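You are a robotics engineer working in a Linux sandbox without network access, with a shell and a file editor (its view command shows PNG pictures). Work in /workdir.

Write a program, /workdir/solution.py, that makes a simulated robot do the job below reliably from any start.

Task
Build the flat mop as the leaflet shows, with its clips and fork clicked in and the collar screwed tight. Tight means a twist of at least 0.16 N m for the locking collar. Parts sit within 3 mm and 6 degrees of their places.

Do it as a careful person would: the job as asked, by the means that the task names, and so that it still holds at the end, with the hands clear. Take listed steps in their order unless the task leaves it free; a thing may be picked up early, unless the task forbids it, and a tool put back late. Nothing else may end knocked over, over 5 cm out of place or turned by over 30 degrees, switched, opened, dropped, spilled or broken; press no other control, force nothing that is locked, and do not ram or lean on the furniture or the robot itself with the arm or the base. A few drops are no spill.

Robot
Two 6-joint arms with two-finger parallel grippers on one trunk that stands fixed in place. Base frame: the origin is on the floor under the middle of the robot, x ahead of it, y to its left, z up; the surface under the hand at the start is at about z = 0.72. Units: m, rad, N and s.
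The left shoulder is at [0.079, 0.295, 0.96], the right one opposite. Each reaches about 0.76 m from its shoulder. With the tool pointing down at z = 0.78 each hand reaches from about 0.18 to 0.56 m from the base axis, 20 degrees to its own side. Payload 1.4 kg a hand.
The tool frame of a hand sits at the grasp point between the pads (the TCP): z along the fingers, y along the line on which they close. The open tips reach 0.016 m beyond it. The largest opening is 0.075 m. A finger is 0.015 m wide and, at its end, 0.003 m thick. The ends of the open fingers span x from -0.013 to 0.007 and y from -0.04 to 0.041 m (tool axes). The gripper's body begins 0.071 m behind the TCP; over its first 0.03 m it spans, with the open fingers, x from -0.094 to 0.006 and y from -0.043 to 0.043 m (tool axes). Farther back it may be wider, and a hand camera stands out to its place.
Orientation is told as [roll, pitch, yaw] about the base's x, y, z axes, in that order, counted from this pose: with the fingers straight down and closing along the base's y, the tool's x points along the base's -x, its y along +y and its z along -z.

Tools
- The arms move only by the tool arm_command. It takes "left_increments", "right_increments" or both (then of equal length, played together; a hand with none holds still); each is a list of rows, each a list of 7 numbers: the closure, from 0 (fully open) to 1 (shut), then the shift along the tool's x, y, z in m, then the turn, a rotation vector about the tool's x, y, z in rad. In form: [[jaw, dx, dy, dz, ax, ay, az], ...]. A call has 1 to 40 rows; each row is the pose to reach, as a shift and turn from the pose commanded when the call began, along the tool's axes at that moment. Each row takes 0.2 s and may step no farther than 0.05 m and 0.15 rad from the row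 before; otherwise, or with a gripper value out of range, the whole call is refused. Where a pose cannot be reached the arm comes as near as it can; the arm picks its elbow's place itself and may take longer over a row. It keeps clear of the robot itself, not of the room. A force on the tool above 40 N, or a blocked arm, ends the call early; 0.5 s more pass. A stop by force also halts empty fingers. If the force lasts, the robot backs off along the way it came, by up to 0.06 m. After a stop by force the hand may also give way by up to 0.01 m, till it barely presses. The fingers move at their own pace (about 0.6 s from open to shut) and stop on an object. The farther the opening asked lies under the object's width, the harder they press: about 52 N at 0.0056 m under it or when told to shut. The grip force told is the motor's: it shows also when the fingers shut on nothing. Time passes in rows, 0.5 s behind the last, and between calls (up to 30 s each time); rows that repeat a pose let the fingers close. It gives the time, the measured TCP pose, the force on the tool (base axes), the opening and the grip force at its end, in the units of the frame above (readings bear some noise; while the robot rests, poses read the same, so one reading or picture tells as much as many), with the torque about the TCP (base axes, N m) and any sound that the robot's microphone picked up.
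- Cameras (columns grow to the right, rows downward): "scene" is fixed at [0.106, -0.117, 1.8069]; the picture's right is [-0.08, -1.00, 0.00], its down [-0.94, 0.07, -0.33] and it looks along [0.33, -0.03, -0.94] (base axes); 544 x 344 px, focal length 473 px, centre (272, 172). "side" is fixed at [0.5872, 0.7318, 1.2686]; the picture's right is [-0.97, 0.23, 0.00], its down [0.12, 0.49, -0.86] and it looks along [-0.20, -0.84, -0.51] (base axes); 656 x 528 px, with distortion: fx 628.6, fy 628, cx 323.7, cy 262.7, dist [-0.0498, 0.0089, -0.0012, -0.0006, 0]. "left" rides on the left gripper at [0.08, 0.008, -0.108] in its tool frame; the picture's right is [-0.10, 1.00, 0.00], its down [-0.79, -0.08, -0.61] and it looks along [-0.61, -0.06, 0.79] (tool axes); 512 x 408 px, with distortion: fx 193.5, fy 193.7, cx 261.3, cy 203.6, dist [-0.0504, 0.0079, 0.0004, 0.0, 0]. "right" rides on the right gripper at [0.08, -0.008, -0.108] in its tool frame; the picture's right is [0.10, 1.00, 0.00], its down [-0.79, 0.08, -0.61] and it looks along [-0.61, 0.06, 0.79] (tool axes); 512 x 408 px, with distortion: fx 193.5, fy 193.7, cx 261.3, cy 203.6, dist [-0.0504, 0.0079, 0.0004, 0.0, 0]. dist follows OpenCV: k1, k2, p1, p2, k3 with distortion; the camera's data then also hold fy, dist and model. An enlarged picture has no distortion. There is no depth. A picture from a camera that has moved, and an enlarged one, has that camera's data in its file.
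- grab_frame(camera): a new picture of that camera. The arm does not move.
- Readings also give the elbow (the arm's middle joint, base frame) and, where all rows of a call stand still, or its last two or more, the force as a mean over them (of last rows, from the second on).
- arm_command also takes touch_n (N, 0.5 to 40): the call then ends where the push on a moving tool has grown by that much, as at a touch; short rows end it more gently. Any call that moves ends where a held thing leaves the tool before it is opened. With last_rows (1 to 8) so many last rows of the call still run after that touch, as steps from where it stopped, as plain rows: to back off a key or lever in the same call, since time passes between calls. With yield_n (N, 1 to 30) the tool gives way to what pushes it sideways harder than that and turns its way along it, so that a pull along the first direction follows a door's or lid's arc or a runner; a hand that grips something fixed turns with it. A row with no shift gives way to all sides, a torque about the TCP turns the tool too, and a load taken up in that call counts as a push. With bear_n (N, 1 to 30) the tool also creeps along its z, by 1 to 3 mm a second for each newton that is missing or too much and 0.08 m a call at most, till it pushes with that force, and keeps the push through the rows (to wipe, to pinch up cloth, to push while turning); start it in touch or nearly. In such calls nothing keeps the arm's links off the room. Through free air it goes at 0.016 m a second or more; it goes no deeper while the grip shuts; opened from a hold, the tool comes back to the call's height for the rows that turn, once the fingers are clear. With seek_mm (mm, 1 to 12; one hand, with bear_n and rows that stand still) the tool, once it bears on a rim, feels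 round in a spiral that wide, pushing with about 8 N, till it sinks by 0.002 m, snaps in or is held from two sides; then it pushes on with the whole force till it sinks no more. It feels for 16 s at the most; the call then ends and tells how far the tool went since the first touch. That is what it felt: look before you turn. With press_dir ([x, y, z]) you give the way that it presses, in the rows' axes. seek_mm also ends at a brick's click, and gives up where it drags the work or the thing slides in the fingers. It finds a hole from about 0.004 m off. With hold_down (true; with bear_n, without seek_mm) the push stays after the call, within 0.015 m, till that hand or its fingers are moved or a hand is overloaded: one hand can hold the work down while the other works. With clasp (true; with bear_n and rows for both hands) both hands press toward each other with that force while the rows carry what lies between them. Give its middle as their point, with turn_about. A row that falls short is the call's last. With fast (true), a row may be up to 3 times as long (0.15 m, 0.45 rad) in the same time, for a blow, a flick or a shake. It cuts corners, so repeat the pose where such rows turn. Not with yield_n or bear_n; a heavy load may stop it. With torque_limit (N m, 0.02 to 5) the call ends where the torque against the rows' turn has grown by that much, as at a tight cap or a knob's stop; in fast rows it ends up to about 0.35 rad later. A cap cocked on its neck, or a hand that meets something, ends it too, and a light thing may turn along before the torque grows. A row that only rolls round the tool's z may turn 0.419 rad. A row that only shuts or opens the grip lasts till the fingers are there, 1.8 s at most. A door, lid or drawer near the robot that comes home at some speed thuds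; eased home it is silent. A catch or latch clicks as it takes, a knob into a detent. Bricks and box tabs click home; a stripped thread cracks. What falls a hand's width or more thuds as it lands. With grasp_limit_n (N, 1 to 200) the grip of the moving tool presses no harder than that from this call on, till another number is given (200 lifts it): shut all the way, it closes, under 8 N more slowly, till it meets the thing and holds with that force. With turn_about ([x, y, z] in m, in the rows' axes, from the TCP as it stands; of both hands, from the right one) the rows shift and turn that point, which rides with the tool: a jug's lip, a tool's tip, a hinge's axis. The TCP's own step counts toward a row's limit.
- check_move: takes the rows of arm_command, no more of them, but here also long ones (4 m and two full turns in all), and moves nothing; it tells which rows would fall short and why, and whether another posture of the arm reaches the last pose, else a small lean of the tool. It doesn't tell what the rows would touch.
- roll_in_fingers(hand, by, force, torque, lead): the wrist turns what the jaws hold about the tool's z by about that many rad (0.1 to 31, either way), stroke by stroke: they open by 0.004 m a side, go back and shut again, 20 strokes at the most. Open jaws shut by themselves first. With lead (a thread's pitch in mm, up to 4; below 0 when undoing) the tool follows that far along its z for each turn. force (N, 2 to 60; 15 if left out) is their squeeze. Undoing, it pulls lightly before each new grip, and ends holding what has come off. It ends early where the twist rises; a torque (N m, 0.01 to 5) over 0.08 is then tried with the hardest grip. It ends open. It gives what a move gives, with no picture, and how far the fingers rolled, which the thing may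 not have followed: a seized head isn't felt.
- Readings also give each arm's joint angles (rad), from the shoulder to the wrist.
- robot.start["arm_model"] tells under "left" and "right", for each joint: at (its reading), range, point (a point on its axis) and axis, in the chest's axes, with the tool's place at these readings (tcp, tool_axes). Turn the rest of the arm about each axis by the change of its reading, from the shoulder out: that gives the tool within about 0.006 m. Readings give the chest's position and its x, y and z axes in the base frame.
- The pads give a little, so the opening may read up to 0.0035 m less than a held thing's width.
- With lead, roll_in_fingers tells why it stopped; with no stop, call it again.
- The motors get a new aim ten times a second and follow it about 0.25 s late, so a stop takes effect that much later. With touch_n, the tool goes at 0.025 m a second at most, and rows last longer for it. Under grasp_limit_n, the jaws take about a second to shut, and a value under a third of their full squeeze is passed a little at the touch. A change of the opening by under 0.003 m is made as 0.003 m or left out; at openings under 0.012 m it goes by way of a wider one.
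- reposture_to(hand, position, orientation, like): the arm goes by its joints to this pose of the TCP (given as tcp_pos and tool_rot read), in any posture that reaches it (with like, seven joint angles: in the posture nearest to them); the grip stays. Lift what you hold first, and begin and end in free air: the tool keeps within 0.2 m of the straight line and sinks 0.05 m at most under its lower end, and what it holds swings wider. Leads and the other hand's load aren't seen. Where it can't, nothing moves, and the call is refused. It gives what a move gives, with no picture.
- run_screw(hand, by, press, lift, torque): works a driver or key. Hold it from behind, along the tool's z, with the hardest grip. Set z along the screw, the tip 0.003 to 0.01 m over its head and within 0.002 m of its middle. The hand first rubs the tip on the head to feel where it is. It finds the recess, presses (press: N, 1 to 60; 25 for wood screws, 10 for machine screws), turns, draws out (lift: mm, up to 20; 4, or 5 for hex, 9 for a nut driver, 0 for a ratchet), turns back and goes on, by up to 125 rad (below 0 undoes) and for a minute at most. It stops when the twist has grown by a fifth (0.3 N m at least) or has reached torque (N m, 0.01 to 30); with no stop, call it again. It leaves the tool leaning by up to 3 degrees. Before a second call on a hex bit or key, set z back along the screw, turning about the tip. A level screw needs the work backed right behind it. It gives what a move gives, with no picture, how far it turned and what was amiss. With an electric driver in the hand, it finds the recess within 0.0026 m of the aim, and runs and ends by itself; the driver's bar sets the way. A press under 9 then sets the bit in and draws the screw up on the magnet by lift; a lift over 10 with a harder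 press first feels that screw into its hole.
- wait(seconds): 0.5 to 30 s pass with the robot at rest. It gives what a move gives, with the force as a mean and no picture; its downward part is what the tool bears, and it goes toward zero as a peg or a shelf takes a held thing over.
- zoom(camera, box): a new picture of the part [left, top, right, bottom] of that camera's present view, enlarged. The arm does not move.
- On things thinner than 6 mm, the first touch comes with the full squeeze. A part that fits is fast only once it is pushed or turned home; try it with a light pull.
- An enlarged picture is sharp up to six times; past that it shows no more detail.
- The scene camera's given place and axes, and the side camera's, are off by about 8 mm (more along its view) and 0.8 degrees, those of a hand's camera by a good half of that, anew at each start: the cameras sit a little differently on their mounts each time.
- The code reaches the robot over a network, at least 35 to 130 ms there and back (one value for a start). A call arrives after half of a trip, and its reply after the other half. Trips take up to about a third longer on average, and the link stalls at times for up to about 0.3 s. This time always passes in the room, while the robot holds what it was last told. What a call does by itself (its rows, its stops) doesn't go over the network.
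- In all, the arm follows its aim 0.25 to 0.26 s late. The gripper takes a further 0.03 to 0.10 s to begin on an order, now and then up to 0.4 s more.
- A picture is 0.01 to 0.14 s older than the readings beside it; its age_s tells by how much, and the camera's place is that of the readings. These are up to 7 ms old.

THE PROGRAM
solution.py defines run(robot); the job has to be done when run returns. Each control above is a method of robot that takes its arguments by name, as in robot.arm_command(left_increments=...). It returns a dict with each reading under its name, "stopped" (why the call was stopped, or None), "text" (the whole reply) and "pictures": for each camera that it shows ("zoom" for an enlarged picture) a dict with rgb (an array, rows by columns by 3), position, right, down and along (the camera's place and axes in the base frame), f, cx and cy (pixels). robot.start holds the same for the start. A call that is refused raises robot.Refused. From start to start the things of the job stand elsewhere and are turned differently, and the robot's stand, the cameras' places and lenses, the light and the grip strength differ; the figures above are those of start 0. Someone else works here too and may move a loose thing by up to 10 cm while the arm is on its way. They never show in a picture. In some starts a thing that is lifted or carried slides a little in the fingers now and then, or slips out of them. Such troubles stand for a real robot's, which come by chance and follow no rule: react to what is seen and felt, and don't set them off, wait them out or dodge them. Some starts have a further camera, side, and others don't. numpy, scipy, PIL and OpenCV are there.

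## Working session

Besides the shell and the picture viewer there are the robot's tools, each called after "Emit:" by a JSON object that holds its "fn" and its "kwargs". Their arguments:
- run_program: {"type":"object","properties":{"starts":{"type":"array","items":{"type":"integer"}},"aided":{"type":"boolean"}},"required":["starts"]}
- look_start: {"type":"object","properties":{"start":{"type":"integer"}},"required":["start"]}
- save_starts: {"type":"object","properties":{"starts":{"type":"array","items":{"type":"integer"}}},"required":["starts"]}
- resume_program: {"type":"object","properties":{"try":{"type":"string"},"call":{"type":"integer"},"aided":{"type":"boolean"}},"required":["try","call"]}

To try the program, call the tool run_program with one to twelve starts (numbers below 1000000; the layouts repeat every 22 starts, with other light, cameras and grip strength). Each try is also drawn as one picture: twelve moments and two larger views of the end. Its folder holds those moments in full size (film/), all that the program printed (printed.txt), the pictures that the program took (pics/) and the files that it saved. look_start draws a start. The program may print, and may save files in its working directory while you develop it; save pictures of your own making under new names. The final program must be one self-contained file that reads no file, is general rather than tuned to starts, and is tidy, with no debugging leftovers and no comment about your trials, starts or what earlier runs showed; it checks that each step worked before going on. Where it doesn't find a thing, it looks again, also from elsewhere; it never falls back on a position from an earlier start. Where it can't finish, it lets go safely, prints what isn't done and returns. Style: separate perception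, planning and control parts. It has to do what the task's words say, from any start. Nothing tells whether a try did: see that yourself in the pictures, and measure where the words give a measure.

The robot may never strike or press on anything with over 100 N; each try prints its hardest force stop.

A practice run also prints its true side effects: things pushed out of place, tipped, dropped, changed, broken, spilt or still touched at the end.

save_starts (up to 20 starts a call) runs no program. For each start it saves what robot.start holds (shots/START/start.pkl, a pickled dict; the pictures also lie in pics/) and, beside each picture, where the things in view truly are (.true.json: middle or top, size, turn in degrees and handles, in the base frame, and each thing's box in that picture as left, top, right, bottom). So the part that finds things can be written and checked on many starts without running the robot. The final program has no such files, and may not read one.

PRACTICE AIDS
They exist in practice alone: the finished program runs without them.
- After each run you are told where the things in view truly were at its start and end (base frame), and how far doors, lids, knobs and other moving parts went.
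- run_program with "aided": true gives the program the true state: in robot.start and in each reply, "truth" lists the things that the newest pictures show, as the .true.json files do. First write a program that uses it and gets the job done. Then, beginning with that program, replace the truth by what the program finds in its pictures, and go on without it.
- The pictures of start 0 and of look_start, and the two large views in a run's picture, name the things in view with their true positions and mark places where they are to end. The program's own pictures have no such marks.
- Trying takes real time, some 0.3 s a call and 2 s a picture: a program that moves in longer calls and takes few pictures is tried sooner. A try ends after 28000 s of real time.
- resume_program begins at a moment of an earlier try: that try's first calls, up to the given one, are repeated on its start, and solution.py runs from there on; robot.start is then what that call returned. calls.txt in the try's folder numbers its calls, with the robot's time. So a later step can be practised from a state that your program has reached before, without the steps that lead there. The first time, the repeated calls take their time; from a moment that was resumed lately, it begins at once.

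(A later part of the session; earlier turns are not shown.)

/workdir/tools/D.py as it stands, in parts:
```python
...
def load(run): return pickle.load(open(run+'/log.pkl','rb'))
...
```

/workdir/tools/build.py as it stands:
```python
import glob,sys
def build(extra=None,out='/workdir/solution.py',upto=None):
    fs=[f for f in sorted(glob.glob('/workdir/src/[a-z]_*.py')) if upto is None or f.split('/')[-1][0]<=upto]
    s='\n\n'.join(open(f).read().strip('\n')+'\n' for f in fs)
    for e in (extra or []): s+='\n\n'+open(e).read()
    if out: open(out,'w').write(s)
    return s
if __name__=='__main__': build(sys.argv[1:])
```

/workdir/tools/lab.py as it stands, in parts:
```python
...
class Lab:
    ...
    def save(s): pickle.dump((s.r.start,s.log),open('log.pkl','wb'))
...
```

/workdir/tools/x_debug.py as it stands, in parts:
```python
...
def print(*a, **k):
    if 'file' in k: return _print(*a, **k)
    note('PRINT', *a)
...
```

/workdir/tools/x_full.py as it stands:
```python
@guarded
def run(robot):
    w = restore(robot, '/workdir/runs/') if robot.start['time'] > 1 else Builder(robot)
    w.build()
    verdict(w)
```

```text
truly, at the end (base frame, m): mop plate middle [0.345, -0.415, 0.729], turned -75.0 degrees; handle socket middle [0.345, -0.415, 0.783], turned -78.0 degrees; pivot pin middle [0.348, -0.426, 0.762], turned -75.0 degrees; handle tube middle [0.345, -0.415, 0.888], turned 131.0 degrees; cloth clip middle [0.347, -0.513, 0.739], turned -79.0 degrees; cloth clip middle [0.343, -0.318, 0.739], turned -54.0 degrees; cloth clip middle [0.298, -0.329, 0.739], turned -56.0 degrees; cloth clip middle [0.392, -0.501, 0.739], turned -126.0 degrees; swivel fork middle [0.345, -0.415, 0.751], turned 105.0 degrees; locking collar middle [0.345,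 -0.415, 0.817], turned -85.0 degrees; brown card box right back ear middle [0.422, 0.378, 0.721], turned to 0.0 degrees (shut 90.0, open 0.0); brown card box right lid wing middle [0.432, 0.271, 0.721], turned to 0.0 degrees (shut 90.0, open 0.0); brown card box right side middle [0.422, 0.487, 0.721], turned to 0.0 degrees (shut 90.0, open 0.0); brown card box back wall middle [0.533, 0.378, 0.721], turned to -0.0 degrees (shut 90.0, open 0.0); brown card box lid middle [0.533, 0.274, 0.721], turned to 0.0 degrees (shut 90.0, open 0.0); handle stand middle [0.537, -0.508, 0.745], turned -92.0 degrees
truly, parts that move: brown card box lid flap turns from 90 (shut) to 0 (open) degrees: 0 at the start, 0 to 0 on the way, 0 at the end; brown card box right lid wing turns from 90 (shut) to 0 (open) degrees: 0 at the start, 0 to 0 on the way, 0 at the end; brown card box right back ear turns from 90 (shut) to 0 (open) degrees: 0 at the start, 0 to 0 on the way, 0 at the end; brown card box right side turns from 90 (shut) to 0 (open) degrees: 0 at the start, 0 to 0 on the way, 0 at the end; brown card box back wall turns from 90 (shut) to 0 (open) degrees: -0 at the start, -0 to -0 on the way, -0 at the end; brown card box lid turns from 90 (shut) to 0 (open) degrees: 0 at the start, 0 to 0 on the way, 0 at the end; brown card box right front ear turns from 90 (shut) to 0 (open) degrees: -0 at the start, -0 to -0 on the way, -0 at the end; brown card box left lid wing turns from 90 (shut) to 0 (open) degrees: 0 at the start, 0 to 0 on the way, 0 at the end
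The clip has clicked in.
The clip has clicked in.
The clip has clicked in.
The clip has clicked in.
The fork has clicked in.
The socket is on.
The pin is on.
The tube is on.
The collar is on.
The collar has taken a twist of 0.26 N m.
Done.

start 142: the program ran to its end; ended at 1439 s after 860 calls; force stops 0; side effects: none; picture: runs/082_start142/film.png
truly, at the start (base frame, m): mop plate middle [0.434, -0.162, 0.729], turned 30.0 degrees; handle socket middle [0.457, -0.32, 0.759], turned 105.0 degrees; pivot pin middle [0.716, -0.194, 0.728], turned 158.0 degrees; handle tube middle [0.549, -0.399, 0.834], turned -110.0 degrees; cloth clip middle [0.499, 0.085, 0.73], turned -88.0 degrees; cloth clip middle [0.441, 0.045, 0.73], turned -83.0 degrees; cloth clip middle [0.621, -0.092, 0.73], turned 168.0 degrees; cloth clip middle [0.72, 0.083, 0.73], turned 35.0 degrees; swivel fork middle [0.356, 0.121, 0.736], turned 83.0 degrees; locking collar middle [0.31, -0.406, 0.733], turned 99.0 degrees; brown card box right back ear middle [0.422, 0.478, 0.721], turned to 0.0 degrees (shut 90.0, open 0.0); brown card box right lid wing middle [0.432, 0.371, 0.721], turned to 0.0 degrees (shut 90.0, open 0.0); brown card box right side middle [0.422, 0.587, 0.721], turned to 0.0 degrees (shut 90.0, open 0.0); brown card box back wall middle [0.533, 0.478, 0.721], turned to -0.0 degrees (shut 90.0, open 0.0); brown card box lid middle [0.533, 0.374, 0.721], turned to 0.0 degrees (shut 90.0, open 0.0); brown card box middle [0.533, 0.586, 0.721], turned 180.0 degrees
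truly, at the end (base frame, m): mop plate middle [0.428, -0.166, 0.729], turned 30.0 degrees; handle socket middle [0.428, -0.165, 0.783], turned 26.0 degrees; pivot pin middle [0.437, -0.16, 0.762], turned 29.0 degrees; handle tube middle [0.427, -0.165, 0.888], turned 132.0 degrees; cloth clip middle [0.522, -0.139, 0.739], turned -102.0 degrees; cloth clip middle [0.356, -0.232, 0.739], turned -103.0 degrees; cloth clip middle [0.499, -0.099, 0.739], turned 161.0 degrees; cloth clip middle [0.334, -0.192, 0.739], turned 53.0 degrees; swivel fork middle [0.428, -0.166, 0.751], turned 29.0 degrees; locking collar middle [0.428, -0.165, 0.817], turned 6.0 degrees; brown card box right lid wing middle [0.432, 0.371, 0.721], turned to 0.0 degrees (shut 90.0, open 0.0); brown card box right back ear middle [0.422, 0.478, 0.721], turned to 0.0 degrees (shut 90.0, open 0.0); handle stand middle [0.549, -0.399, 0.745], turned -110.0 degrees; brown card box right side middle [0.422, 0.587, 0.721], turned to 0.0 degrees (shut 90.0, open 0.0); brown card box lid middle [0.533, 0.374, 0.721], turned to 0.0 degrees (shut 90.0, open 0.0); brown card box lid flap middle [0.533, 0.275, 0.721], turned to 0.0 degrees (shut 90.0, open 0.0)
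truly, parts that move: brown card box right back ear turns from 90 (shut) to 0 (open) degrees: 0 at the start, 0 to 0 on the way, 0 at the end; brown card box right lid wing turns from 90 (shut) to 0 (open) degrees: 0 at the start, 0 to 0 on the way, 0 at the end; brown card box right side turns from 90 (shut) to 0 (open) degrees: 0 at the start, 0 to 0 on the way, 0 at the end; brown card box back wall turns from 90 (shut) to 0 (open) degrees: -0 at the start, -0 to -0 on the way, -0 at the end; brown card box lid turns from 90 (shut) to 0 (open) degrees: 0 at the start, 0 to 0 on the way, 0 at the end; brown card box lid flap turns from 90 (shut) to 0 (open) degrees: 0 at the start, 0 to 0 on the way, 0 at the end; brown card box left lid wing turns from 90 (shut) to 0 (open) degrees: 0 at the start, 0 to 0 on the way, 0 at the end; brown card box left back ear turns from 90 (shut) to 0 (open) degrees: 0 at the start, 0 to 0 on the way, 0 at the end
The clip has clicked in.
The clip has clicked in.
The clip has clicked in.
The clip has clicked in.
The fork has clicked in.
The socket is on.
The pin is on.
The tube is on.
The collar is on.
The collar has taken a twist of 0.22 N m.
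Done.

start 143: the program ran to its end; ended at 1508 s after 936 calls; force stops 0; side effects: none; picture: runs/082_start143/film.png
truly, at the start (base frame, m): mop plate middle [0.487, -0.126, 0.729], turned 3.0 degrees; handle socket middle [0.414, -0.275, 0.759], turned 55.0 degrees; pivot pin middle [0.487, -0.262, 0.728], turned 123.0 degrees; handle tube middle [0.532, -0.391, 0.834], turned -70.0 degrees; cloth clip middle [0.533, -0.023, 0.73], turned -131.0 degrees; cloth clip middle [0.455, 0.165, 0.73], turned -172.0 degrees; cloth clip middle [0.455, -0.004, 0.73], turned -124.0 degrees; cloth clip middle [0.71, 0.095, 0.73], turned 50.0 degrees; swivel fork middle [0.63, 0.086, 0.736], turned 49.0 degrees; locking collar middle [0.295, -0.412, 0.733], turned 42.0 degrees; brown card box right back ear middle [0.422, 0.478, 0.721], turned to 0.0 degrees (shut 90.0, open 0.0); brown card box right side middle [0.422, 0.587, 0.721], turned to 0.0 degrees (shut 90.0, open 0.0); brown card box right lid wing middle [0.432, 0.371, 0.721], turned to 0.0 degrees (shut 90.0, open 0.0); brown card box back wall middle [0.533, 0.478, 0.721], turned to -0.0 degrees (shut 90.0, open 0.0); brown card box middle [0.533, 0.586, 0.721], turned 180.0 degrees; brown card box lid middle [0.533, 0.374, 0.721], turned to 0.0 degrees (shut 90.0, open 0.0)
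truly, at the end (base frame, m): mop plate middle [0.494, -0.126, 0.729], turned 2.0 degrees; handle socket middle [0.494, -0.126, 0.783], turned 0.0 degrees; pivot pin middle [0.483, -0.126, 0.762], turned -177.0 degrees; handle tube middle [0.494, -0.126, 0.888], turned -45.0 degrees; cloth clip middle [0.399, -0.106, 0.739], turned -37.0 degrees; cloth clip middle [0.588, -0.099, 0.739], turned 142.0 degrees; cloth clip middle [0.59, -0.145, 0.739], turned -164.0 degrees; cloth clip middle [0.4, -0.152, 0.739], turned 133.0 degrees; swivel fork middle [0.494, -0.126, 0.751], turned -177.0 degrees; locking collar middle [0.494, -0.126, 0.817], turned 113.0 degrees; brown card box right lid wing middle [0.432, 0.371, 0.721], turned to 0.0 degrees (shut 90.0, open 0.0); brown card box right back ear middle [0.422, 0.478, 0.721], turned to 0.0 degrees (shut 90.0, open 0.0); handle stand middle [0.532, -0.391, 0.745], turned -70.0 degrees; brown card box right side middle [0.422, 0.587, 0.721], turned to 0.0 degrees (shut 90.0, open 0.0); brown card box lid middle [0.533, 0.374, 0.721], turned to 0.0 degrees (shut 90.0, open 0.0); brown card box lid flap middle [0.533, 0.275, 0.721], turned to 0.0 degrees (shut 90.0, open 0.0)
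truly, parts that move: brown card box right back ear turns from 90 (shut) to 0 (open) degrees: 0 at the start, 0 to 0 on the way, 0 at the end; brown card box right side turns from 90 (shut) to 0 (open) degrees: 0 at the start, 0 to 0 on the way, 0 at the end; brown card box right lid wing turns from 90 (shut) to 0 (open) degrees: 0 at the start, 0 to 0 on the way, 0 at the end; brown card box back wall turns from 90 (shut) to 0 (open) degrees: -0 at the start, -0 to -0 on the way, -0 at the end; brown card box lid turns from 90 (shut) to 0 (open) degrees: 0 at the start, 0 to 0 on the way, 0 at the end; brown card box lid flap turns from 90 (shut) to 0 (open) degrees: 0 at the start, 0 to 0 on the way, 0 at the end; brown card box left lid wing turns from 90 (shut) to 0 (open) degrees: 0 at the start, 0 to 0 on the way, 0 at the end; brown card box left back ear turns from 90 (shut) to 0 (open) degrees: 0 at the start, 0 to 0 on the way, 0 at the end
The clip has clicked in.
The clip has clicked in.
The clip has clicked in.
The clip has clicked in.
The fork has clicked in.
The socket is on.
The pin is on.
The tube is on.
The collar is on.
The collar has taken a twist of 0.22 N m.
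Done.
```

```bash
cd /workdir && ls runs/082_start137 && ls runs/082_start137/film | head -20 && cat runs/082_start137/printed.txt | tail -8 && grep -n -i -E "thud|crack|left the tool|slip|leaves" runs/082_start*/calls.txt | head -20; tail -3 runs/082_start137/calls.txt | cut -c1-300
```

```text
calls.txt
film
film.png
pics
printed.txt
solution.py
00_0s.png
01_52s.png
02_104s.png
03_189s.png
04_291s.png
05_454s.png
06_663s.png
07_826s.png
08_1018s.png
09_1325s.png
10_1633s.png
11_1997s.png
The fork has clicked in.
The socket is on.
The pin is on.
The tube is on.
Trouble: the collar does not get to its seat.
The collar is on.
The collar has taken a twist of 0.24 N m.
Done.
1177 1989.1 s zoom
1178 1989.3 s zoom
1179 1996.5 s arm_command
```

View /workdir/runs/082_start137/film.png

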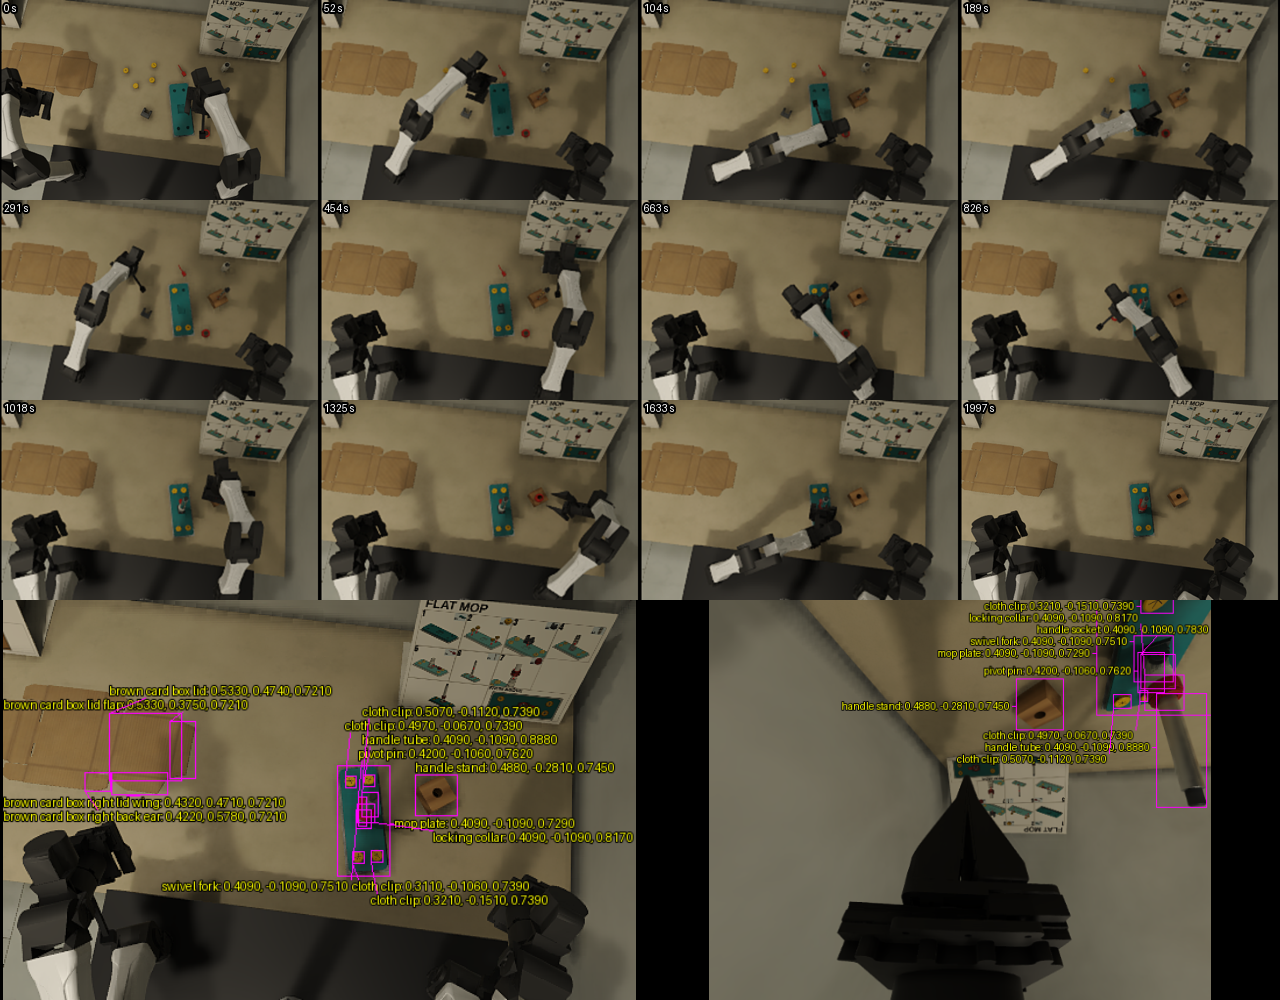

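```bash
cd /workdir && cp -r src src_bak_082 && cat tools/mk.sh && tools/mk.sh && grep -n "def plan_place" -A75 src/*.py | cut -d- -f3- | head -150
```

```text
#!/bin/bash
# tools/mk.sh [checkpoint]  -> debug build
cd /workdir
cat > tools/x_full.py <<F
@guarded
def run(robot):
    w = restore(robot, '/workdir/runs/$1') if robot.start['time'] > 1 else Builder(robot)
    ${2:-w.build()}
    verdict(w)
F
python tools/build.py tools/x_debug.py tools/x_full.py
cd /tmp && python -c "
import sys; sys.path.insert(0,'/workdir'); import solution"
src/g_transfer.py:184:def plan_place(world, step, load):
    """The visit that puts a held part into a step's seat, or down on the way there, or aside.

    If there is no such way, the part is set down leaning, as little as will do.
    """
    for goal, lean in [(step, 0)] + [(None, a * DEG) for a in (0, 8, -8, 16, -16, 30, -30, 50, -50)]:
        grasps = [Grasp(inv(turn(Y * lean, PADS) @ load.pose), load.width)] + load.kind.grasps
        with suppress(Trouble):
            transfer = Transfer(load.kind, goals(world, goal, load.kind, load.lay), spaces_for(world), grasps)
            visit = transfer.solve(held=(HANDS.index(load.hand), 0))[0]
            T = visit.tool @ load.pose
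            rise = np.subtract(*(apply(A, load.kind.hull.corners)[:, 2].min() for A in (visit.pose, T)))
            return Visit(load.hand, visit.station, shift(rise * Z) @ T, load.grasp)
    raise Trouble(f"there is no place for the {load.kind.name}")


def plan_clearing(world, step, thing):
    """The loose neighbour that keeps the hands from a part."""
    others = [other for other in world.loose if other is not thing and other.kind is not TUBE]
    for other in sorted(others, key=lambda other: np.linalg.norm(other.middle - thing.middle))[:3]:
        cleared = copy(world)
        cleared.loose = [kept for kept in world.loose if kept is not other]
        with suppress(Trouble):
            plan_pick(cleared, step, thing)
            return other
    raise Trouble(f"no hand can take the {thing.kind.name}")


def plan_press(world, step, seat):
    """The visit in which fingertips push a part into its seat with the least give in the arm."""
    part, choices = world.plate @ seat, []
    way = part[:3, :3] @ step.way
    for space in spaces_for(world):
        for T in part @ step.kind.twins:
            tools = T @ np.array([press.tool for press in step.presses])
            strains = space.strain(tools) + space.strain(shift(-0.03 * way) @ tools)
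            for press, tool, strain in zip(step.presses, tools, strains):
                if strain < np.inf:
                    lead = give(space.hand, inverse(space.hand, tool)[0], apply(tool, FINGER_REACH * Z), -20 * Z)
                    choices.append((10 * np.abs(lead).max() + 0.3 * strain, space, Visit(space.hand, None, T, press)))
    for _, space, visit in sorted(choices, key=lambda choice: choice[0]):
        poses = np.array([shift(-back * way) @ visit.tool for back in mm(7, 30)])
        if space.clearance_at(poses, visit.grasp.width).min() > 4 * MM:
            return visit
    raise Trouble(f"no hand can push on the {step.kind.name}")


def plan_orbit(world, collar):
    """The hand and its poses, in the collar's frame, for the longest clockwise stroke round the tube."""
    yaws, best = np.arange(360, 0, -6) * DEG, (0, None, None)
    for space in spaces_for(world):
        for tilt in np.r_[-80:-40:5, 45:81:5] * DEG:
            R = spins(Z, yaws) @ rot(-Y * tilt) @ TOOL_DOWN
            local = transforms(R, COLLAR_GRIP * Z - R @ PADS)
            strain = space.strain(collar @ local)
            free = strain < 0.8
            if free.sum() > best[0]:
                poses = collar @ local[free]
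                clear = np.minimum(space.clearance_at(poses, COLLAR_WIDTH + FINGER_GAP),
                                   space.clearance_at(poses @ shift(-0.04 * Z), COLLAR_WIDTH + FINGER_GAP))
                free[free] = clear > 6 * MM
                smooth = np.abs(np.diff(inverse(space.hand, collar @ local)[0], axis=0, append=0)).max(axis=1) < 0.3
                smooth[-1] = True
                for start in np.flatnonzero(free):
                    count = np.argmin(np.r_[np.roll(free & np.roll(smooth, 1), -start)[:25], False])
                    if count > best[0]:
                        best = count, space.hand, np.roll(local, -start, axis=0)[:count]
    if best[0] < 4:
        raise Trouble("no hand can turn the collar")
    return best[1:]
```

Emit:
{"fn": "run_program", "kwargs": {"starts": [137], "aided": true}}

```text
start 137: the program ran to its end; ended at 1539 s after 938 calls; force stops 0; side effects: none; picture: runs/083_start137/film.png
truly, at the start (base frame, m): mop plate middle [0.41, -0.107, 0.729], turned -168.0 degrees; handle socket middle [0.645, -0.304, 0.759], turned -56.0 degrees; pivot pin middle [0.613, -0.089, 0.728], turned -143.0 degrees; handle tube middle [0.481, -0.281, 0.834], turned -56.0 degrees; cloth clip middle [0.5, 0.135, 0.73], turned -147.0 degrees; cloth clip middle [0.541, 0.057, 0.73], turned 12.0 degrees; cloth clip middle [0.621, 0.057, 0.73], turned -107.0 degrees; cloth clip middle [0.575, 0.197, 0.73], turned -5.0 degrees; swivel fork middle [0.367, 0.061, 0.736], turned 71.0 degrees; locking collar middle [0.305, -0.239, 0.733], turned -25.0 degrees; handle stand middle [0.481, -0.281, 0.745], turned -56.0 degrees; brown card box right lid wing middle [0.432, 0.471, 0.721], turned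 to 0.0 degrees (shut 90.0, open 0.0); brown card box right back ear middle [0.422, 0.578, 0.721], turned to 0.0 degrees (shut 90.0, open 0.0); brown card box lid middle [0.533, 0.474, 0.721], turned to 0.0 degrees (shut 90.0, open 0.0); brown card box right side middle [0.422, 0.687, 0.721], turned to 0.0 degrees (shut 90.0, open 0.0); brown card box lid flap middle [0.533, 0.375, 0.721], turned to 0.0 degrees (shut 90.0, open 0.0)
truly, at the end (base frame, m): mop plate middle [0.401, -0.11, 0.729], turned -168.0 degrees; handle socket middle [0.401, -0.11, 0.783], turned 9.0 degrees; pivot pin middle [0.412, -0.108, 0.762], turned 11.0 degrees; handle tube middle [0.401, -0.111, 0.888], turned 180.0 degrees; cloth clip middle [0.303, -0.107, 0.739], turned 178.0 degrees; cloth clip middle [0.312, -0.152, 0.739], turned -7.0 degrees; cloth clip middle [0.499, -0.114, 0.739], turned -125.0 degrees; cloth clip middle [0.489, -0.069, 0.739], turned -84.0 degrees; swivel fork middle [0.401, -0.11, 0.751], turned 11.0 degrees; locking collar middle [0.401, -0.11, 0.817], turned -102.0 degrees; brown card box right lid wing middle [0.432, 0.471, 0.721], turned to 0.0 degrees (shut 90.0, open 0.0); handle stand middle [0.481, -0.281, 0.745], turned -56.0 degrees; brown card box right back ear middle [0.422, 0.578, 0.721], turned to 0.0 degrees (shut 90.0, open 0.0); brown card box lid flap middle [0.533, 0.375, 0.721], turned to 0.0 degrees (shut 90.0, open 0.0); brown card box lid middle [0.533, 0.474, 0.721], turned to 0.0 degrees (shut 90.0, open 0.0)
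truly, parts that move: brown card box right lid wing turns from 90 (shut) to 0 (open) degrees: 0 at the start, 0 to 0 on the way, 0 at the end; brown card box right back ear turns from 90 (shut) to 0 (open) degrees: 0 at the start, 0 to 0 on the way, 0 at the end; brown card box lid turns from 90 (shut) to 0 (open) degrees: 0 at the start, 0 to 0 on the way, 0 at the end; brown card box right side turns from 90 (shut) to 0 (open) degrees: 0 at the start, 0 to 0 on the way, 0 at the end; brown card box lid flap turns from 90 (shut) to 0 (open) degrees: 0 at the start, 0 to 0 on the way, 0 at the end; brown card box left lid wing turns from 90 (shut) to 0 (open) degrees: 0 at the start, 0 to 0 on the way, 0 at the end; brown card box back wall turns from 90 (shut) to 0 (open) degrees: -0 at the start, -0 to -0 on the way, -0 at the end
```

```bash
cd /workdir && cp final_082.py solution.py && sed -n 1,183p src/g_transfer.py
```

```text
# =============================================================================
# Planning: how a part gets to its seat
# =============================================================================

HOVER, STAND_OFF = mm(4, 60)
REGRASP_COST = 2.5
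BLIND_SIGHTS = {CLIP: (70 * DEG, 78 * DEG), PIN: (58 * DEG, 72 * DEG)}
END_ON_SIGHT = 55 * DEG, 80 * DEG
HAND_OUTLINE = hand_cloud(0.03)[ConvexHull(hand_cloud(0.03)).vertices]


@dataclass(eq=False)
class Station:
    """A pose in which a part lies or may be put, the shift that frees it from there, and what a visit costs extra."""
    pose: np.ndarray
    out: np.ndarray
    seat: np.ndarray = None
    final: bool = False
    cost: float = 0.0


@dataclass
class Visit:
    """A hand at a station, with the part's pose there and the grasp on it."""
    hand: str
    station: Station
    pose: np.ndarray
    grasp: Grasp

    @property
    def tool(self):
        return self.pose @ self.grasp.tool


def seat_stations(world, step):
    return [Station(world.plate @ seat, -(step.depth + HOVER) * (world.plate @ seat)[:3, :3] @ step.way, seat, True)
            for seat in world.free_seats(step)]


def free_spots(world, radius, most, without=None):
    """Bare places on the table with that much room around them, spread out, the roomiest first."""
    room = cv2.distanceTransform(world.bare.astype(np.uint8), cv2.DIST_L2, 3)[::5, ::5].ravel() * CELL
    places = GRID[::5, ::5].reshape(-1, 2)
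    keep = (room > radius) & (np.abs(places[:, 0] - 0.45) < 0.19) & (np.abs(places[:, 1]) < 0.5)
    places = np.c_[places[keep], np.full(keep.sum(), TABLE_Z + 0.01)]
    apart = np.min([solid.distance(places) for solid in world.obstacles(without)], axis=0)
    spots = []
    for k in np.argsort(-np.minimum(apart, 0.07) + 0.1 * np.abs(places[:, 0] - 0.42) + 0.03 * np.abs(places[:, 1])):
        if apart[k] > radius + 0.012 and all(np.linalg.norm(places[k] - spot) > 0.07 for spot in spots):
            spots.append(places[k])
    return spots[:most]


def relay_stations(world, kind, without=None, fallen=False):
    """Where a part can be put down to be taken anew; one that has fallen may have to be laid on its side."""
    spots = free_spots(world, 0.012 + min(kind.radius / 2, 0.025), 14, without)
    places = list(itertools.product(spots, kind.rests[:2 if kind is FORK else 1]))
    if fallen:
        places += itertools.product(spots[:5], kind.rests[2:])
    poses = [shift((*spot[:2], 0)) @ turn(Z * yaw) @ rest for spot, rest in places
             for yaw in np.arange(0, max(kind.period if rest[2, 2] > 0.99 else 6.28, 0.1), 30 * DEG)]
    if kind is TUBE:
        solids = world.obstacles(without) + FURNITURE[:1]
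        poses = [T for T in poses if all(solid.distance(apply(T, kind.cloud)).min() > 0.02 for solid in solids)]
    if kind is COLLAR:
        poses.append(world.stand.pose @ shift(STAND_HEIGHT * Z))
    return [Station(T, 0.02 * Z, cost=5.0 * (kind is TUBE)) for T in poses]


class Transfer:
    """Finds the cheapest chain of grasps over stations to a seat. Collisions are checked only where it matters."""

    def __init__(self, kind, stations, spaces, grasps):
        self.stations, self.spaces, self.grasps = stations, spaces, grasps
        self.parts = np.array([station.pose for station in stations])[:, None] @ kind.twins
        self.holds = np.array([grasp.tool for grasp in grasps])
        self.final = np.array([station.final for station in stations])
        self.outs = np.array([station.out for station in stations])
        self.cost = np.full((len(spaces), *self.parts.shape[:2], len(grasps)), np.inf)
        self.checked = np.zeros(self.cost.shape, bool)
        heights = (np.einsum("vi,gij->vgj", part[:, 2], self.holds) for part in self.parts)
        index = np.nonzero([(z[..., 2] < 0.2) & ((z[..., :3] @ HAND_OUTLINE.T).min(-1) + z[..., 3] > TABLE_Z)
                            for z in heights])
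        tools = self.parts[index[:2]] @ self.holds[index[2]]
        tilt, sight = np.arccos(np.clip(-tools[:, 2, 2], -1, 1)), np.arccos(-tools[:, 2, :3] @ unit(PADS - CAMERA))
        awkward = (tilt**2 + 0.6 * ramp(sight, 50 * DEG, 90 * DEG)) * (1 + self.final[index[0]])
        if kind in BLIND_SIGHTS:
            awkward += 4 * self.final[index[0]] * ramp(sight, *BLIND_SIGHTS[kind])
        if kind in (SOCKET, TUBE):
            awkward += 4 * (self.parts[index[0], 0, 2, 2] < 0.7) * ramp(sight, *END_ON_SIGHT)
        awkward += np.array([grasp.cost for grasp in grasps])[index[2]] / 2
        awkward += np.array([station.cost for station in stations])[index[0]]
        for cost, space in zip(self.cost, spaces):
            cost[index] = awkward + space.strain(self.ways(tools, self.outs[index[0]])).max(axis=1) * 0.6

    @staticmethod
    def ways(tools, outs):
        """For tool poses at stations (n, 4, 4): these, and the ends of the ways with the part and without it."""
        poses = np.repeat(tools[:, None], 3, axis=1)
        poses[:, 1, :3, 3] += outs
        poses[:, 2, :3, 3] -= STAND_OFF * tools[:, :3, 2]
        return poses

    def check(self, h, s, g, rank):
        """Adds the collisions to the costs of a hand's most promising visits at a station, among grasps like g."""
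        width, space = self.grasps[g].width, self.spaces[h]
        unlike = np.array([grasp.width != width for grasp in self.grasps])
        rank = np.where(self.checked[h, s] | unlike, np.inf, self.cost[h, s] + rank)
        rank[:, g] -= 0.3
        order = np.argsort(rank, axis=None)[:8]
        v, g = np.unravel_index(order[np.isfinite(rank.ravel()[order])], rank.shape)
        there, shut, opened = self.ways(self.parts[s, v] @ self.holds[g], self.outs[s]).swapaxes(0, 1)
        clear = np.minimum(space.clearance_at(np.linspace(there, shut, 3), width),
                           space.clearance_at(np.linspace(there, opened, 3), width + FINGER_GAP)).min(axis=0)
        self.cost[h, s, v, g] += np.where(clear > 0.5 * MM, ramp(clear, 5 * MM, 0), np.inf)
        self.checked[h, s, v, g] = True

    def cheapest_chain(self, starts, held):
        """The visits (hand, station, grasp, what each grasp costs at its other end) by the present costs; or None."""
        visits = self.cost.min(axis=2)
        value = np.where(self.final, 0, np.inf)
        for _ in range(4):
            carried = (visits + value[:, None]).min(axis=1)
            value = np.where(self.final, 0, REGRASP_COST + (visits + carried[:, None]).min(axis=(0, 2)))
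        carried = (visits + value[:, None]).min(axis=1)
        chain, s, grip = [], value[:starts].argmin(), held
        if not np.isfinite(carried[held] if held else value[s]):
            return None
        while not chain or not self.final[s]:
            if grip is None:
                grip = np.unravel_index((visits[:, s] + carried).argmin(), carried.shape)
                chain.append((grip[0], s, grip[1], carried[grip[0]]))
            (h, g), grip = grip, None
            taken = visits[h, s] if chain else np.where(np.arange(len(self.grasps)) == g, 0, np.inf)
            s = (visits[h, :, g] + value).argmin()
            chain.append((h, s, g, taken))
        return chain

    def twin(self, h, s, g):
        """The index of the part's best turn for a hand, a station and a grasp."""
        return self.cost[h, s, :, g].argmin()

    def solve(self, starts=1, held=None):
        """The visits from taking the part at one of the first stations, or from holding it as (hand, grasp)."""
        for _ in range(400):
            chain = self.cheapest_chain(starts, held)
            if chain is None:
                break
            unchecked = [(h, s, g, rank) for h, s, g, rank in chain if not self.checked[h, s, self.twin(h, s, g), g]]
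            if not unchecked:
                return [Visit(self.spaces[h].hand, self.stations[s], self.parts[s, self.twin(h, s, g)], self.grasps[g])
                        for h, s, g, _ in chain]
            for entry in unchecked:
                self.check(*entry)
        raise Trouble("no way to the seat was found")


def spaces_for(world, without=None):
    return [Space(hand, world.calibration, world.obstacles(without), parked(other_hand(hand))) for hand in HANDS]


def goals(world, step, kind, T, without=None):
    """The stations for a part that has the pose T. Without a step, any place where it stands as usual will do."""
    relays = relay_stations(world, kind, without, fallen=T[2, 2] < (-0.3 if kind is FORK else 0.7))
    if step:
        return seat_stations(world, step) + relays
    return [replace(station, final=abs(station.pose[2, 2] - kind.rests[0][2, 2]) < 0.1) for station in relays]


def plan_pick(world, step, thing):
    """The visit that takes a loose part on its way to a step's seat, or aside.

    Where there is no other way, the fingers come crooked to a part with flat sides, which turns as they close.
    """
    kind, starts = thing.kind, [Station(thing.pose, thing.out)]
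    if kind in (FORK, PIN) and thing.hull.low[2] < TABLE_Z + 4 * MM:
        pivot = apply(thing.pose @ kind.grasps[0].tool, PADS)
        starts += [Station(turn(Z * a * DEG, pivot) @ thing.pose, thing.out, cost=2 + abs(a) / 10)
                   for a in (-33, -22, -11, 11, 22, 33)]
    stations = starts + goals(world, step, kind, thing.pose, thing if step else None)
    return Transfer(kind, stations, spaces_for(world, thing), kind.grasps).solve(len(starts))[0]
```

```bash
cd /workdir && ls runs/083_start137 | head -50; f=$(ls runs/083_start137/*.txt); echo $f; grep -n -A60 "The tube is on" runs/083_start137/log*.txt | cut -c1-220 | head -100
```

```text
calls.txt
ck_054.pkl
ck_065.pkl
ck_097.pkl
ck_111.pkl
ck_161.pkl
ck_174.pkl
ck_200.pkl
ck_214.pkl
ck_277.pkl
ck_308.pkl
ck_324.pkl
ck_342.pkl
ck_360.pkl
ck_394.pkl
ck_449.pkl
ck_461.pkl
ck_481.pkl
ck_514.pkl
ck_520.pkl
ck_534.pkl
ck_577.pkl
ck_607.pkl
ck_922.pkl
film
film.png
fit_004_plate.jpg
fit_007_fingertips.jpg
fit_008_plate.jpg
fit_012_fingertips.jpg
fit_013_plate.jpg
fit_024_plate.jpg
fit_027_plate.jpg
fit_029_plate.jpg
fit_031_plate.jpg
fit_034_plate.jpg
fit_037_plate.jpg
fit_039_plate.jpg
fit_041_plate.jpg
fit_044_plate.jpg
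fit_046_plate.jpg
fit_058_thing.jpg
fit_065_load.jpg
fit_068_load.jpg
fit_069_plate.jpg
fit_074_load.jpg
fit_075_plate.jpg
fit_082_load.jpg
fit_083_plate.jpg
fit_087_load.jpg
runs/083_start137/calls.txt runs/083_start137/log.txt runs/083_start137/printed.txt
628:[481 48s] PRINT The tube is on.
629-[481 48s] CHECKPOINT step 8
630-[481 51s] plan r0,r1,r-48,r-48 at [ 0.31 -0.24  0.74]  spare 184
631-[482 51s]   cmd right 1 {} F [-0.6  0.1 -1.3] T [0.03 0.   0.01] w 58.7 | 
632-[485 52s]    settle [3.36 0.44 2.33]
633-[485 52s]    lead [-3.1   2.52 10.43 -5.58 -7.97 -7.78] run [ 1. -1. -1.  1.  1.  1.] q [ 0.2   0.34  2.19  0.61 -0.05  0.11] [-3.26 -0.45 -2.27]
634-[486 53s]   thing 0.77 0.89 n147 collar err [-0.1 -0.4 -0. ] true [0.305, -0.239, 0.733] yaw -25.0 tilt 0 yaw 3.4
635-[487 53s]    settle [-0.31 -0.66  0.25]
636-[487 53s]    lead [-1.6   4.81  8.02 -3.99 -7.05 -6.12] run [ 1. -1. -1.  1.  1.  1.] q [ 0.2   0.34  2.2   0.61 -0.04  0.11] [-2.97  0.23 -2.46]
637-[488 53s] pick miss [ 1.57 -1.14  0.67]
638-[489 53s] pick miss [-2.32 -0.4  -0.66]
639-[490 53s] pick miss [-0.32  0.08  0.19]
640-[491 53s]   cmd right 1 {} F [ 0.2 -1.   0.5] T [0.01 0.   0.04] w 37.7 | 
641-[493 53s]    slid? 0.719 0.763 [ 0.57 -0.03  0.12] -0.021
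642-[493 53s]   load 0.76 0.90 n127 [ 0.25  0.05  0.73  0.15 -0.09 -0.03] err [-0.   0.1 -1.8] true [0.302, -0.239, 0.761] yaw -25.0 tilt 0
643-[493 55s] plan r0,r-48,r-48 at [ 0.48 -0.28  0.79]  spare 65
644-[495 55s]    slid? 0.752 0.761 [ 0.9  -0.11 -0.22] 1.487
645-[495 55s]   load 0.79 0.93 n124 [ 0.69 -0.12 -0.04 -0.07  0.79 -0.03] err [ 0.6 -1.6  0.2] true [0.483, -0.28, 0.807] yaw -8.0 tilt 1
646-[496 55s]    settle [ 2.51 -0.57  4.14]
647-[497 55s]    settle [ 0.64  0.06 -0.45]
648-[497 55s]    lead [ 0.46  6.2   6.33 -1.25 -3.87 -2.62] run [ 1. -1. -1.  1.  1.  1.] q [ 0.07  0.88  1.27  0.97 -0.02 -0.3 ] [-3.11  0.53 -3.61]
649-[498 55s] down [ 0.02 -0.09 -0.15] [-0.9  0.1 -2.6]
650-[500 55s]   cmd right 1 {} F [-1.9  1.3  0.7] T [ 0.01  0.01 -0.03] w 54.7 | 
651-[502 55s]   thing 0.86 0.84 n148 collar err [ 1.1 -1.6  0.5] true [0.481, -0.28, 0.783] yaw -8.0 tilt 0 yaw 20.3
652-[502 56s] plan r-48,r-48 at [ 0.48 -0.29  0.79]  spare 166
653-[503 56s]   cmd right 1 {} F [ 1.4  0.5 -1.2] T [ 0.01 -0.01 -0.03] w 58.7 | 
654-[506 56s]    settle [ 3.22 -2.98  2.86]
655-[506 56s]    lead [ 3.06  4.49  7.78  1.79 -0.87 -5.13] run [-1. -1. -1.  1.  1. -1.] q [-0.47  0.73  1.86  0.58 -0.87  1.51] [-3.06  2.9  -2.81]
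656-[507 56s]   thing 0.89 0.85 n148 collar err [-0.3 -0.3 -0.6] true [0.481, -0.28, 0.783] yaw -8.0 tilt 0 yaw 23.6
657-[508 56s]    settle [-0.36 -0.54  0.45]
658-[508 56s]    lead [ 3.49  6.36  6.98  1.91 -2.69 -2.48] run [-1. -1. -1.  1.  1. -1.] q [-0.47  0.72  1.87  0.57 -0.86  1.51] [-2.75  3.37 -3.2 ]
659-[509 56s] pick miss [-0.79  0.46  0.78]
660-[510 56s] pick miss [ 0.69 -0.44 -1.08]
661-[511 56s] pick miss [ 0.81 -1.47  1.16]
662-[512 56s]   cmd right 1 {} F [-1.   0.1  0.8] T [-0.01  0.01  0.01] w 37.0 | 
663-[514 56s]    slid? 0.583 0.662 [ 0.9  -0.1   2.04] 3.945
664-[514 56s]   load 0.75 0.63 n96 [ 1.21 -0.3  -0.44 -0.03  0.16 -0.04] err [ 0.2 -0.4 -0.6] true [0.479, -0.279, 0.81] yaw -8.0 tilt 1
665-[514 56s] plan r-48 at [ 0.39 -0.11  0.82]  spare 196
666-[514 56s] CHECKPOINT holding
667-[518 57s]    settle [ 1.53 -0.08  4.62]
668-[518 57s]    lead [ 2.52  0.58 14.91 -7.8  -2.6  -6.74] run [ 1. -1. -1.  1.  1.  1.] q [ 0.81  0.23  1.77  0.96  0.79 -1.87] [-1.58  0.1  -4.59]
669-[519 57s]    slid? 0.437 0.521 [ 0.46 -0.14  2.17] 3.829
670-[519 57s]    slid? 0.437 0.579 [ 2.82 -0.04  0.23] 12.515
671-[519 57s]   load 0.75 0.62 n121 [ 2.82 -0.04  0.23 -0.65 12.52 -0.58] err [ 1.6 -0.5  0.8] true [0.425, -0.134, 1.021] yaw -108.0 tilt 1
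672-[520 57s]   plate 0.96 0.91 n25 err [0.8 0.3 1.5] true [0.4, -0.11, 0.729] yaw -168.0 tilt 0 yaw 11.5
673-[520 57s]    fused [ 0.12  0.11 -1.16] [-0.6  -0.23  0.28] of [-0.51  0.48 -1.35]
674-[520 57s]   tube 0.90 0.84 n96 [-0.19  0.12 -0.  ]
675-[520 57s] PRINT Trouble: the collar has slid too far in the fingers.
676-[520 57s] TROUBLE the collar has slid too far in the fingers 
677-[520 57s] CHECKPOINT trouble
678-[524 58s]   plate 0.77 0.95 n227 
679-[526 58s]   plate 0.91 0.94 n197 err [0.2 1.  0.4] true [0.4, -0.11, 0.729] yaw -168.0 tilt 0 yaw 11.6
680-[526 58s]    fused [ 0.18 -0.31 -0.21] [-0.14 -0.11  0.1 ] of [ 0.22 -0.36 -0.34]
681-[534 59s]   search stand [0.98]
682-[534 59s]   found stand 0.982 [ 0.48 -0.28  0.75] err [-1.2  0.2  0.6] true [0.481, -0.281, 0.745] yaw -56.0 tilt 0
683-[534 59s]   found leaflet 0.742 [ 0.82 -0.36  0.86] 
684-[534 59s]   wall -0.630
685-[534 59s] CHECKPOINT step 8
686-[534 61s] plan r-36,r0,r0,r-48,r-48 at [ 0.4  -0.38  0.74]  spare 190
687-[537 61s]    slid? 0.599 0.620 [-0.46  0.2   0.83] -0.017
688-[537 61s]   load 0.76 0.65 n121 [-0.16  0.11  0.31 -0.22  0.04 -0.13] err [ 0.1 -1.4 -0.6] true [0.414, -0.375, 0.755] yaw -30.0 tilt 12
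```

```bash
cd /workdir && awk '$2>860 && $2<1500' runs/082_start137/calls.txt | awk '{printf "%s:%s:%s ", $1,int($2),substr($4,1,3)} END{print ""}' | fold -w 200; ls runs/082_start137/pics | wc -l; ls runs/082_start137/pics | tail -5
```

```text
514:870:arm 515:870:zoo 516:872:arm 517:875:arm 518:876:arm 519:877:arm 520:879:arm 521:880:zoo 522:884:arm 523:885:arm 524:888:arm 525:888:zoo 526:890:arm 527:892:arm 528:894:arm 529:895:arm 530:896:
arm 531:898:arm 532:898:zoo 533:906:arm 534:909:arm 535:909:zoo 536:911:arm 537:913:arm 538:916:arm 539:917:arm 540:918:arm 541:921:arm 542:921:zoo 543:926:arm 544:929:arm 545:931:arm 546:931:zoo 547:
933:arm 548:935:arm 549:937:arm 550:939:arm 551:940:arm 552:942:arm 553:942:zoo 554:949:arm 555:951:arm 556:951:zoo 557:953:arm 558:956:arm 559:957:arm 560:958:arm 561:961:arm 562:961:zoo 563:965:arm 
564:968:arm 565:970:arm 566:970:zoo 567:973:arm 568:975:arm 569:976:arm 570:978:arm 571:979:arm 572:981:arm 573:981:zoo 574:988:arm 575:991:arm 576:991:zoo 577:993:arm 578:996:arm 579:998:arm 580:999:
arm 581:1000:arm 582:1003:arm 583:1003:zoo 584:1008:arm 585:1012:arm 586:1015:arm 587:1018:arm 588:1018:zoo 589:1020:arm 590:1022:arm 591:1024:arm 592:1025:arm 593:1026:arm 594:1028:arm 595:1028:zoo 5
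96:1035:arm 597:1039:arm 598:1039:zoo 599:1041:arm 600:1044:arm 601:1045:arm 602:1046:arm 603:1049:arm 604:1049:zoo 605:1053:arm 606:1058:arm 607:1059:arm 608:1061:arm 609:1061:zoo 610:1064:arm 611:10
66:arm 612:1068:arm 613:1070:arm 614:1071:arm 615:1073:arm 616:1074:arm 617:1074:zoo 618:1081:arm 619:1081:zoo 620:1083:arm 621:1085:arm 622:1088:arm 623:1089:arm 624:1090:arm 625:1093:arm 626:1093:zo
o 627:1096:arm 628:1097:arm 629:1100:arm 630:1100:zoo 631:1102:arm 632:1104:arm 633:1106:arm 634:1107:arm 635:1109:arm 636:1110:arm 637:1110:zoo 638:1119:arm 639:1120:arm 640:1120:zoo 641:1123:arm 642
:1125:arm 643:1127:arm 644:1128:arm 645:1130:arm 646:1130:zoo 647:1135:arm 648:1139:arm 649:1142:arm 650:1142:zoo 651:1144:arm 652:1146:arm 653:1148:arm 654:1151:arm 655:1152:arm 656:1154:arm 657:1155
:arm 658:1157:arm 659:1157:zoo 660:1165:arm 661:1165:zoo 662:1167:arm 663:1169:arm 664:1172:arm 665:1173:arm 666:1174:arm 667:1177:arm 668:1177:zoo 669:1182:arm 670:1185:arm 671:1187:arm 672:1187:zoo 
673:1189:arm 674:1191:arm 675:1193:arm 676:1194:arm 677:1196:arm 678:1197:arm 679:1197:zoo 680:1208:arm 681:1208:zoo 682:1211:arm 683:1213:arm 684:1215:arm 685:1217:arm 686:1218:arm 687:1220:arm 688:1
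220:zoo 689:1226:arm 690:1228:arm 691:1230:arm 692:1230:zoo 693:1233:arm 694:1235:arm 695:1236:arm 696:1238:arm 697:1239:arm 698:1241:arm 699:1241:zoo 700:1252:arm 701:1257:arm 702:1259:arm 703:1259:z
oo 704:1261:arm 705:1264:arm 706:1266:arm 707:1267:arm 708:1268:arm 709:1271:arm 710:1271:zoo 711:1275:arm 712:1275:zoo 713:1275:zoo 714:1278:arm 715:1278:zoo 716:1281:arm 717:1281:zoo 718:1282:zoo 71
9:1282:zoo 720:1282:zoo 721:1282:zoo 722:1282:zoo 723:1282:zoo 724:1285:arm 725:1285:zoo 726:1285:zoo 727:1285:zoo 728:1286:zoo 729:1286:zoo 730:1286:zoo 731:1288:arm 732:1291:arm 733:1291:zoo 734:129
1:zoo 735:1291:zoo 736:1291:zoo 737:1291:zoo 738:1291:zoo 739:1294:arm 740:1297:arm 741:1297:zoo 742:1302:arm 743:1302:zoo 744:1308:arm 745:1308:zoo 746:1310:arm 747:1318:arm 748:1320:arm 749:1320:zoo
 750:1322:arm 751:1325:arm 752:1327:arm 753:1328:arm 754:1330:arm 755:1331:arm 756:1333:arm 757:1333:zoo 758:1338:arm 759:1343:arm 760:1346:arm 761:1349:arm 762:1349:zoo 763:1349:zoo 764:1351:arm 765:
1353:arm 766:1355:arm 767:1358:arm 768:1360:arm 769:1362:arm 770:1364:arm 771:1364:zoo 772:1367:arm 773:1367:zoo 774:1368:arm 775:1368:zoo 776:1370:arm 777:1370:zoo 778:1371:arm 779:1371:zoo 780:1372:
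arm 781:1373:zoo 782:1374:arm 783:1374:zoo 784:1375:arm 785:1377:arm 786:1379:arm 787:1381:arm 788:1382:arm 789:1382:zoo 790:1383:arm 791:1383:zoo 792:1385:arm 793:1385:zoo 794:1386:arm 795:1386:zoo 7
96:1388:arm 797:1390:arm 798:1391:arm 799:1393:arm 800:1394:arm 801:1394:zoo 802:1395:arm 803:1395:zoo 804:1397:arm 805:1397:zoo 806:1398:arm 807:1398:zoo 808:1400:arm 809:1402:arm 810:1403:arm 811:14
05:arm 812:1405:zoo 813:1406:arm 814:1406:zoo 815:1407:arm 816:1407:zoo 817:1409:arm 818:1409:zoo 819:1410:arm 820:1412:arm 821:1418:arm 822:1420:arm 823:1421:arm 824:1422:arm 825:1425:arm 826:1425:zo
o 827:1425:zoo 828:1433:arm 829:1436:arm 830:1437:arm 831:1444:arm 832:1444:zoo 833:1447:arm 834:1449:arm 835:1451:arm 836:1453:arm 837:1454:arm 838:1455:arm 839:1456:arm 840:1457:arm 841:1458:arm 842
:1460:arm 843:1461:arm 844:1462:arm 845:1463:arm 846:1464:arm 847:1466:arm 848:1467:arm 849:1468:arm 850:1469:arm 851:1470:arm 852:1471:arm 853:1473:arm 854:1474:arm 855:1475:arm 856:1476:arm 857:1476
:zoo 858:1482:arm 859:1484:arm 860:1484:zoo 861:1486:arm 862:1488:arm 863:1490:arm 864:1491:arm 865:1493:arm 866:1494:arm 867:1496:arm 868:1497:arm 869:1498:arm 
542
924_zoom.png
956_zoom.json
956_zoom.png
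989_zoom.json
989_zoom.png
```

```bash
cd /workdir && cat > /tmp/m137.py <<'E'
import json, glob, os, numpy as np
from PIL import Image, ImageDraw
ims=[]
for n in range(505,765):
    p=f'/workdir/runs/082_start137/pics/{n:03d}_zoom.png'
    if os.path.exists(p):
        j=json.load(open(p[:-3]+'json'))
        im=Image.open(p).convert('RGB'); im.thumbnail((150,150))
        t=Image.new('RGB',(150,150)); t.paste(im,(0,0))
        d=ImageDraw.Draw(t); pos=j.get('position'); 
        d.text((2,2),f"{n} {np.round(pos,2).tolist()}",fill=(255,255,0))
        ims.append(t)
ims=ims[:63]
W=9
M=Image.new('RGB',(150*W,150*((len(ims)+W-1)//W)))
for i,t in enumerate(ims): M.paste(t,(150*(i%W),150*(i//W)))
M.save('/tmp/m137.png'); print(len(ims))
E
python /tmp/m137.py; sed -n 688,760p runs/083_start137/log.txt | grep -E "plan|PRINT|TROUBLE|load" | cut -c1-200
```

```text
50
[537 61s]   load 0.76 0.65 n121 [-0.16  0.11  0.31 -0.22  0.04 -0.13] err [ 0.1 -1.4 -0.6] true [0.414, -0.375, 0.755] yaw -30.0 tilt 12
[543 63s] plan r0,r0,r-48,r-48 at [ 0.41 -0.38  0.74]  spare 181
[554 63s]   load 0.83 0.89 n123 [-0.02 -0.11  0.16 -0.31 -0.47 -0.02] err [-0.  -1.4 -0.7] true [0.409, -0.375, 0.759] yaw -23.0 tilt 1
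[554 66s] plan r0,r-48,r-48 at [ 0.48 -0.28  0.79]  spare 103
[556 66s]   load 0.83 0.90 n124 [ 0.46 -0.12 -0.8  -0.31 -0.16 -0.04] err [0.3 0.9 0.2] true [0.481, -0.283, 0.807] yaw 11.0 tilt 1
[563 67s] plan r-48,r-48 at [ 0.48 -0.29  0.79]  spare 108
[577 67s]   load 0.79 0.65 n95 [ 0.03 -0.06 -0.73 -0.01 -0.01  0.01] err [-0.9 -0.1 -0.1] true [0.478, -0.278, 0.807] yaw 12.0 tilt 1
[577 67s] plan r-48 at [ 0.39 -0.11  0.82]  spare 194
[582 68s]   load 0.54 0.63 n93 [-0.33 -0.11 -0.2  -0.02  0.12 -0.02] err [ 0.1  0.3 -1.1] true [0.427, -0.135, 1.021] yaw -101.0 tilt 1
[588 69s]   load 0.71 0.65 n96 [-0.04 -0.13 -0.68 -0.03  0.11 -0.  ] err [ 0.8  0.5 -0.1] true [0.401, -0.112, 0.993] yaw -100.0 tilt 1
[590 69s]   load 0.71 0.73 n96 [ 0.1  -0.14 -0.96 -0.05  0.24 -0.04] err [ 0.5  1.3 -0.1] true [0.401, -0.112, 0.98] yaw -101.0 tilt 1
[592 69s]   load 0.76 0.83 n96 [ 0.18 -0.15 -1.14 -0.01  0.38 -0.  ] err [0.1 1.  0.5] true [0.402, -0.112, 0.968] yaw -101.0 tilt 1
[594 69s]   load 0.76 0.84 n96 [ 0.18 -0.16 -1.14 -0.01  0.38  0.  ] err [-0.1  1.2  0.5] true [0.402, -0.112, 0.968] yaw -101.0 tilt 1
```

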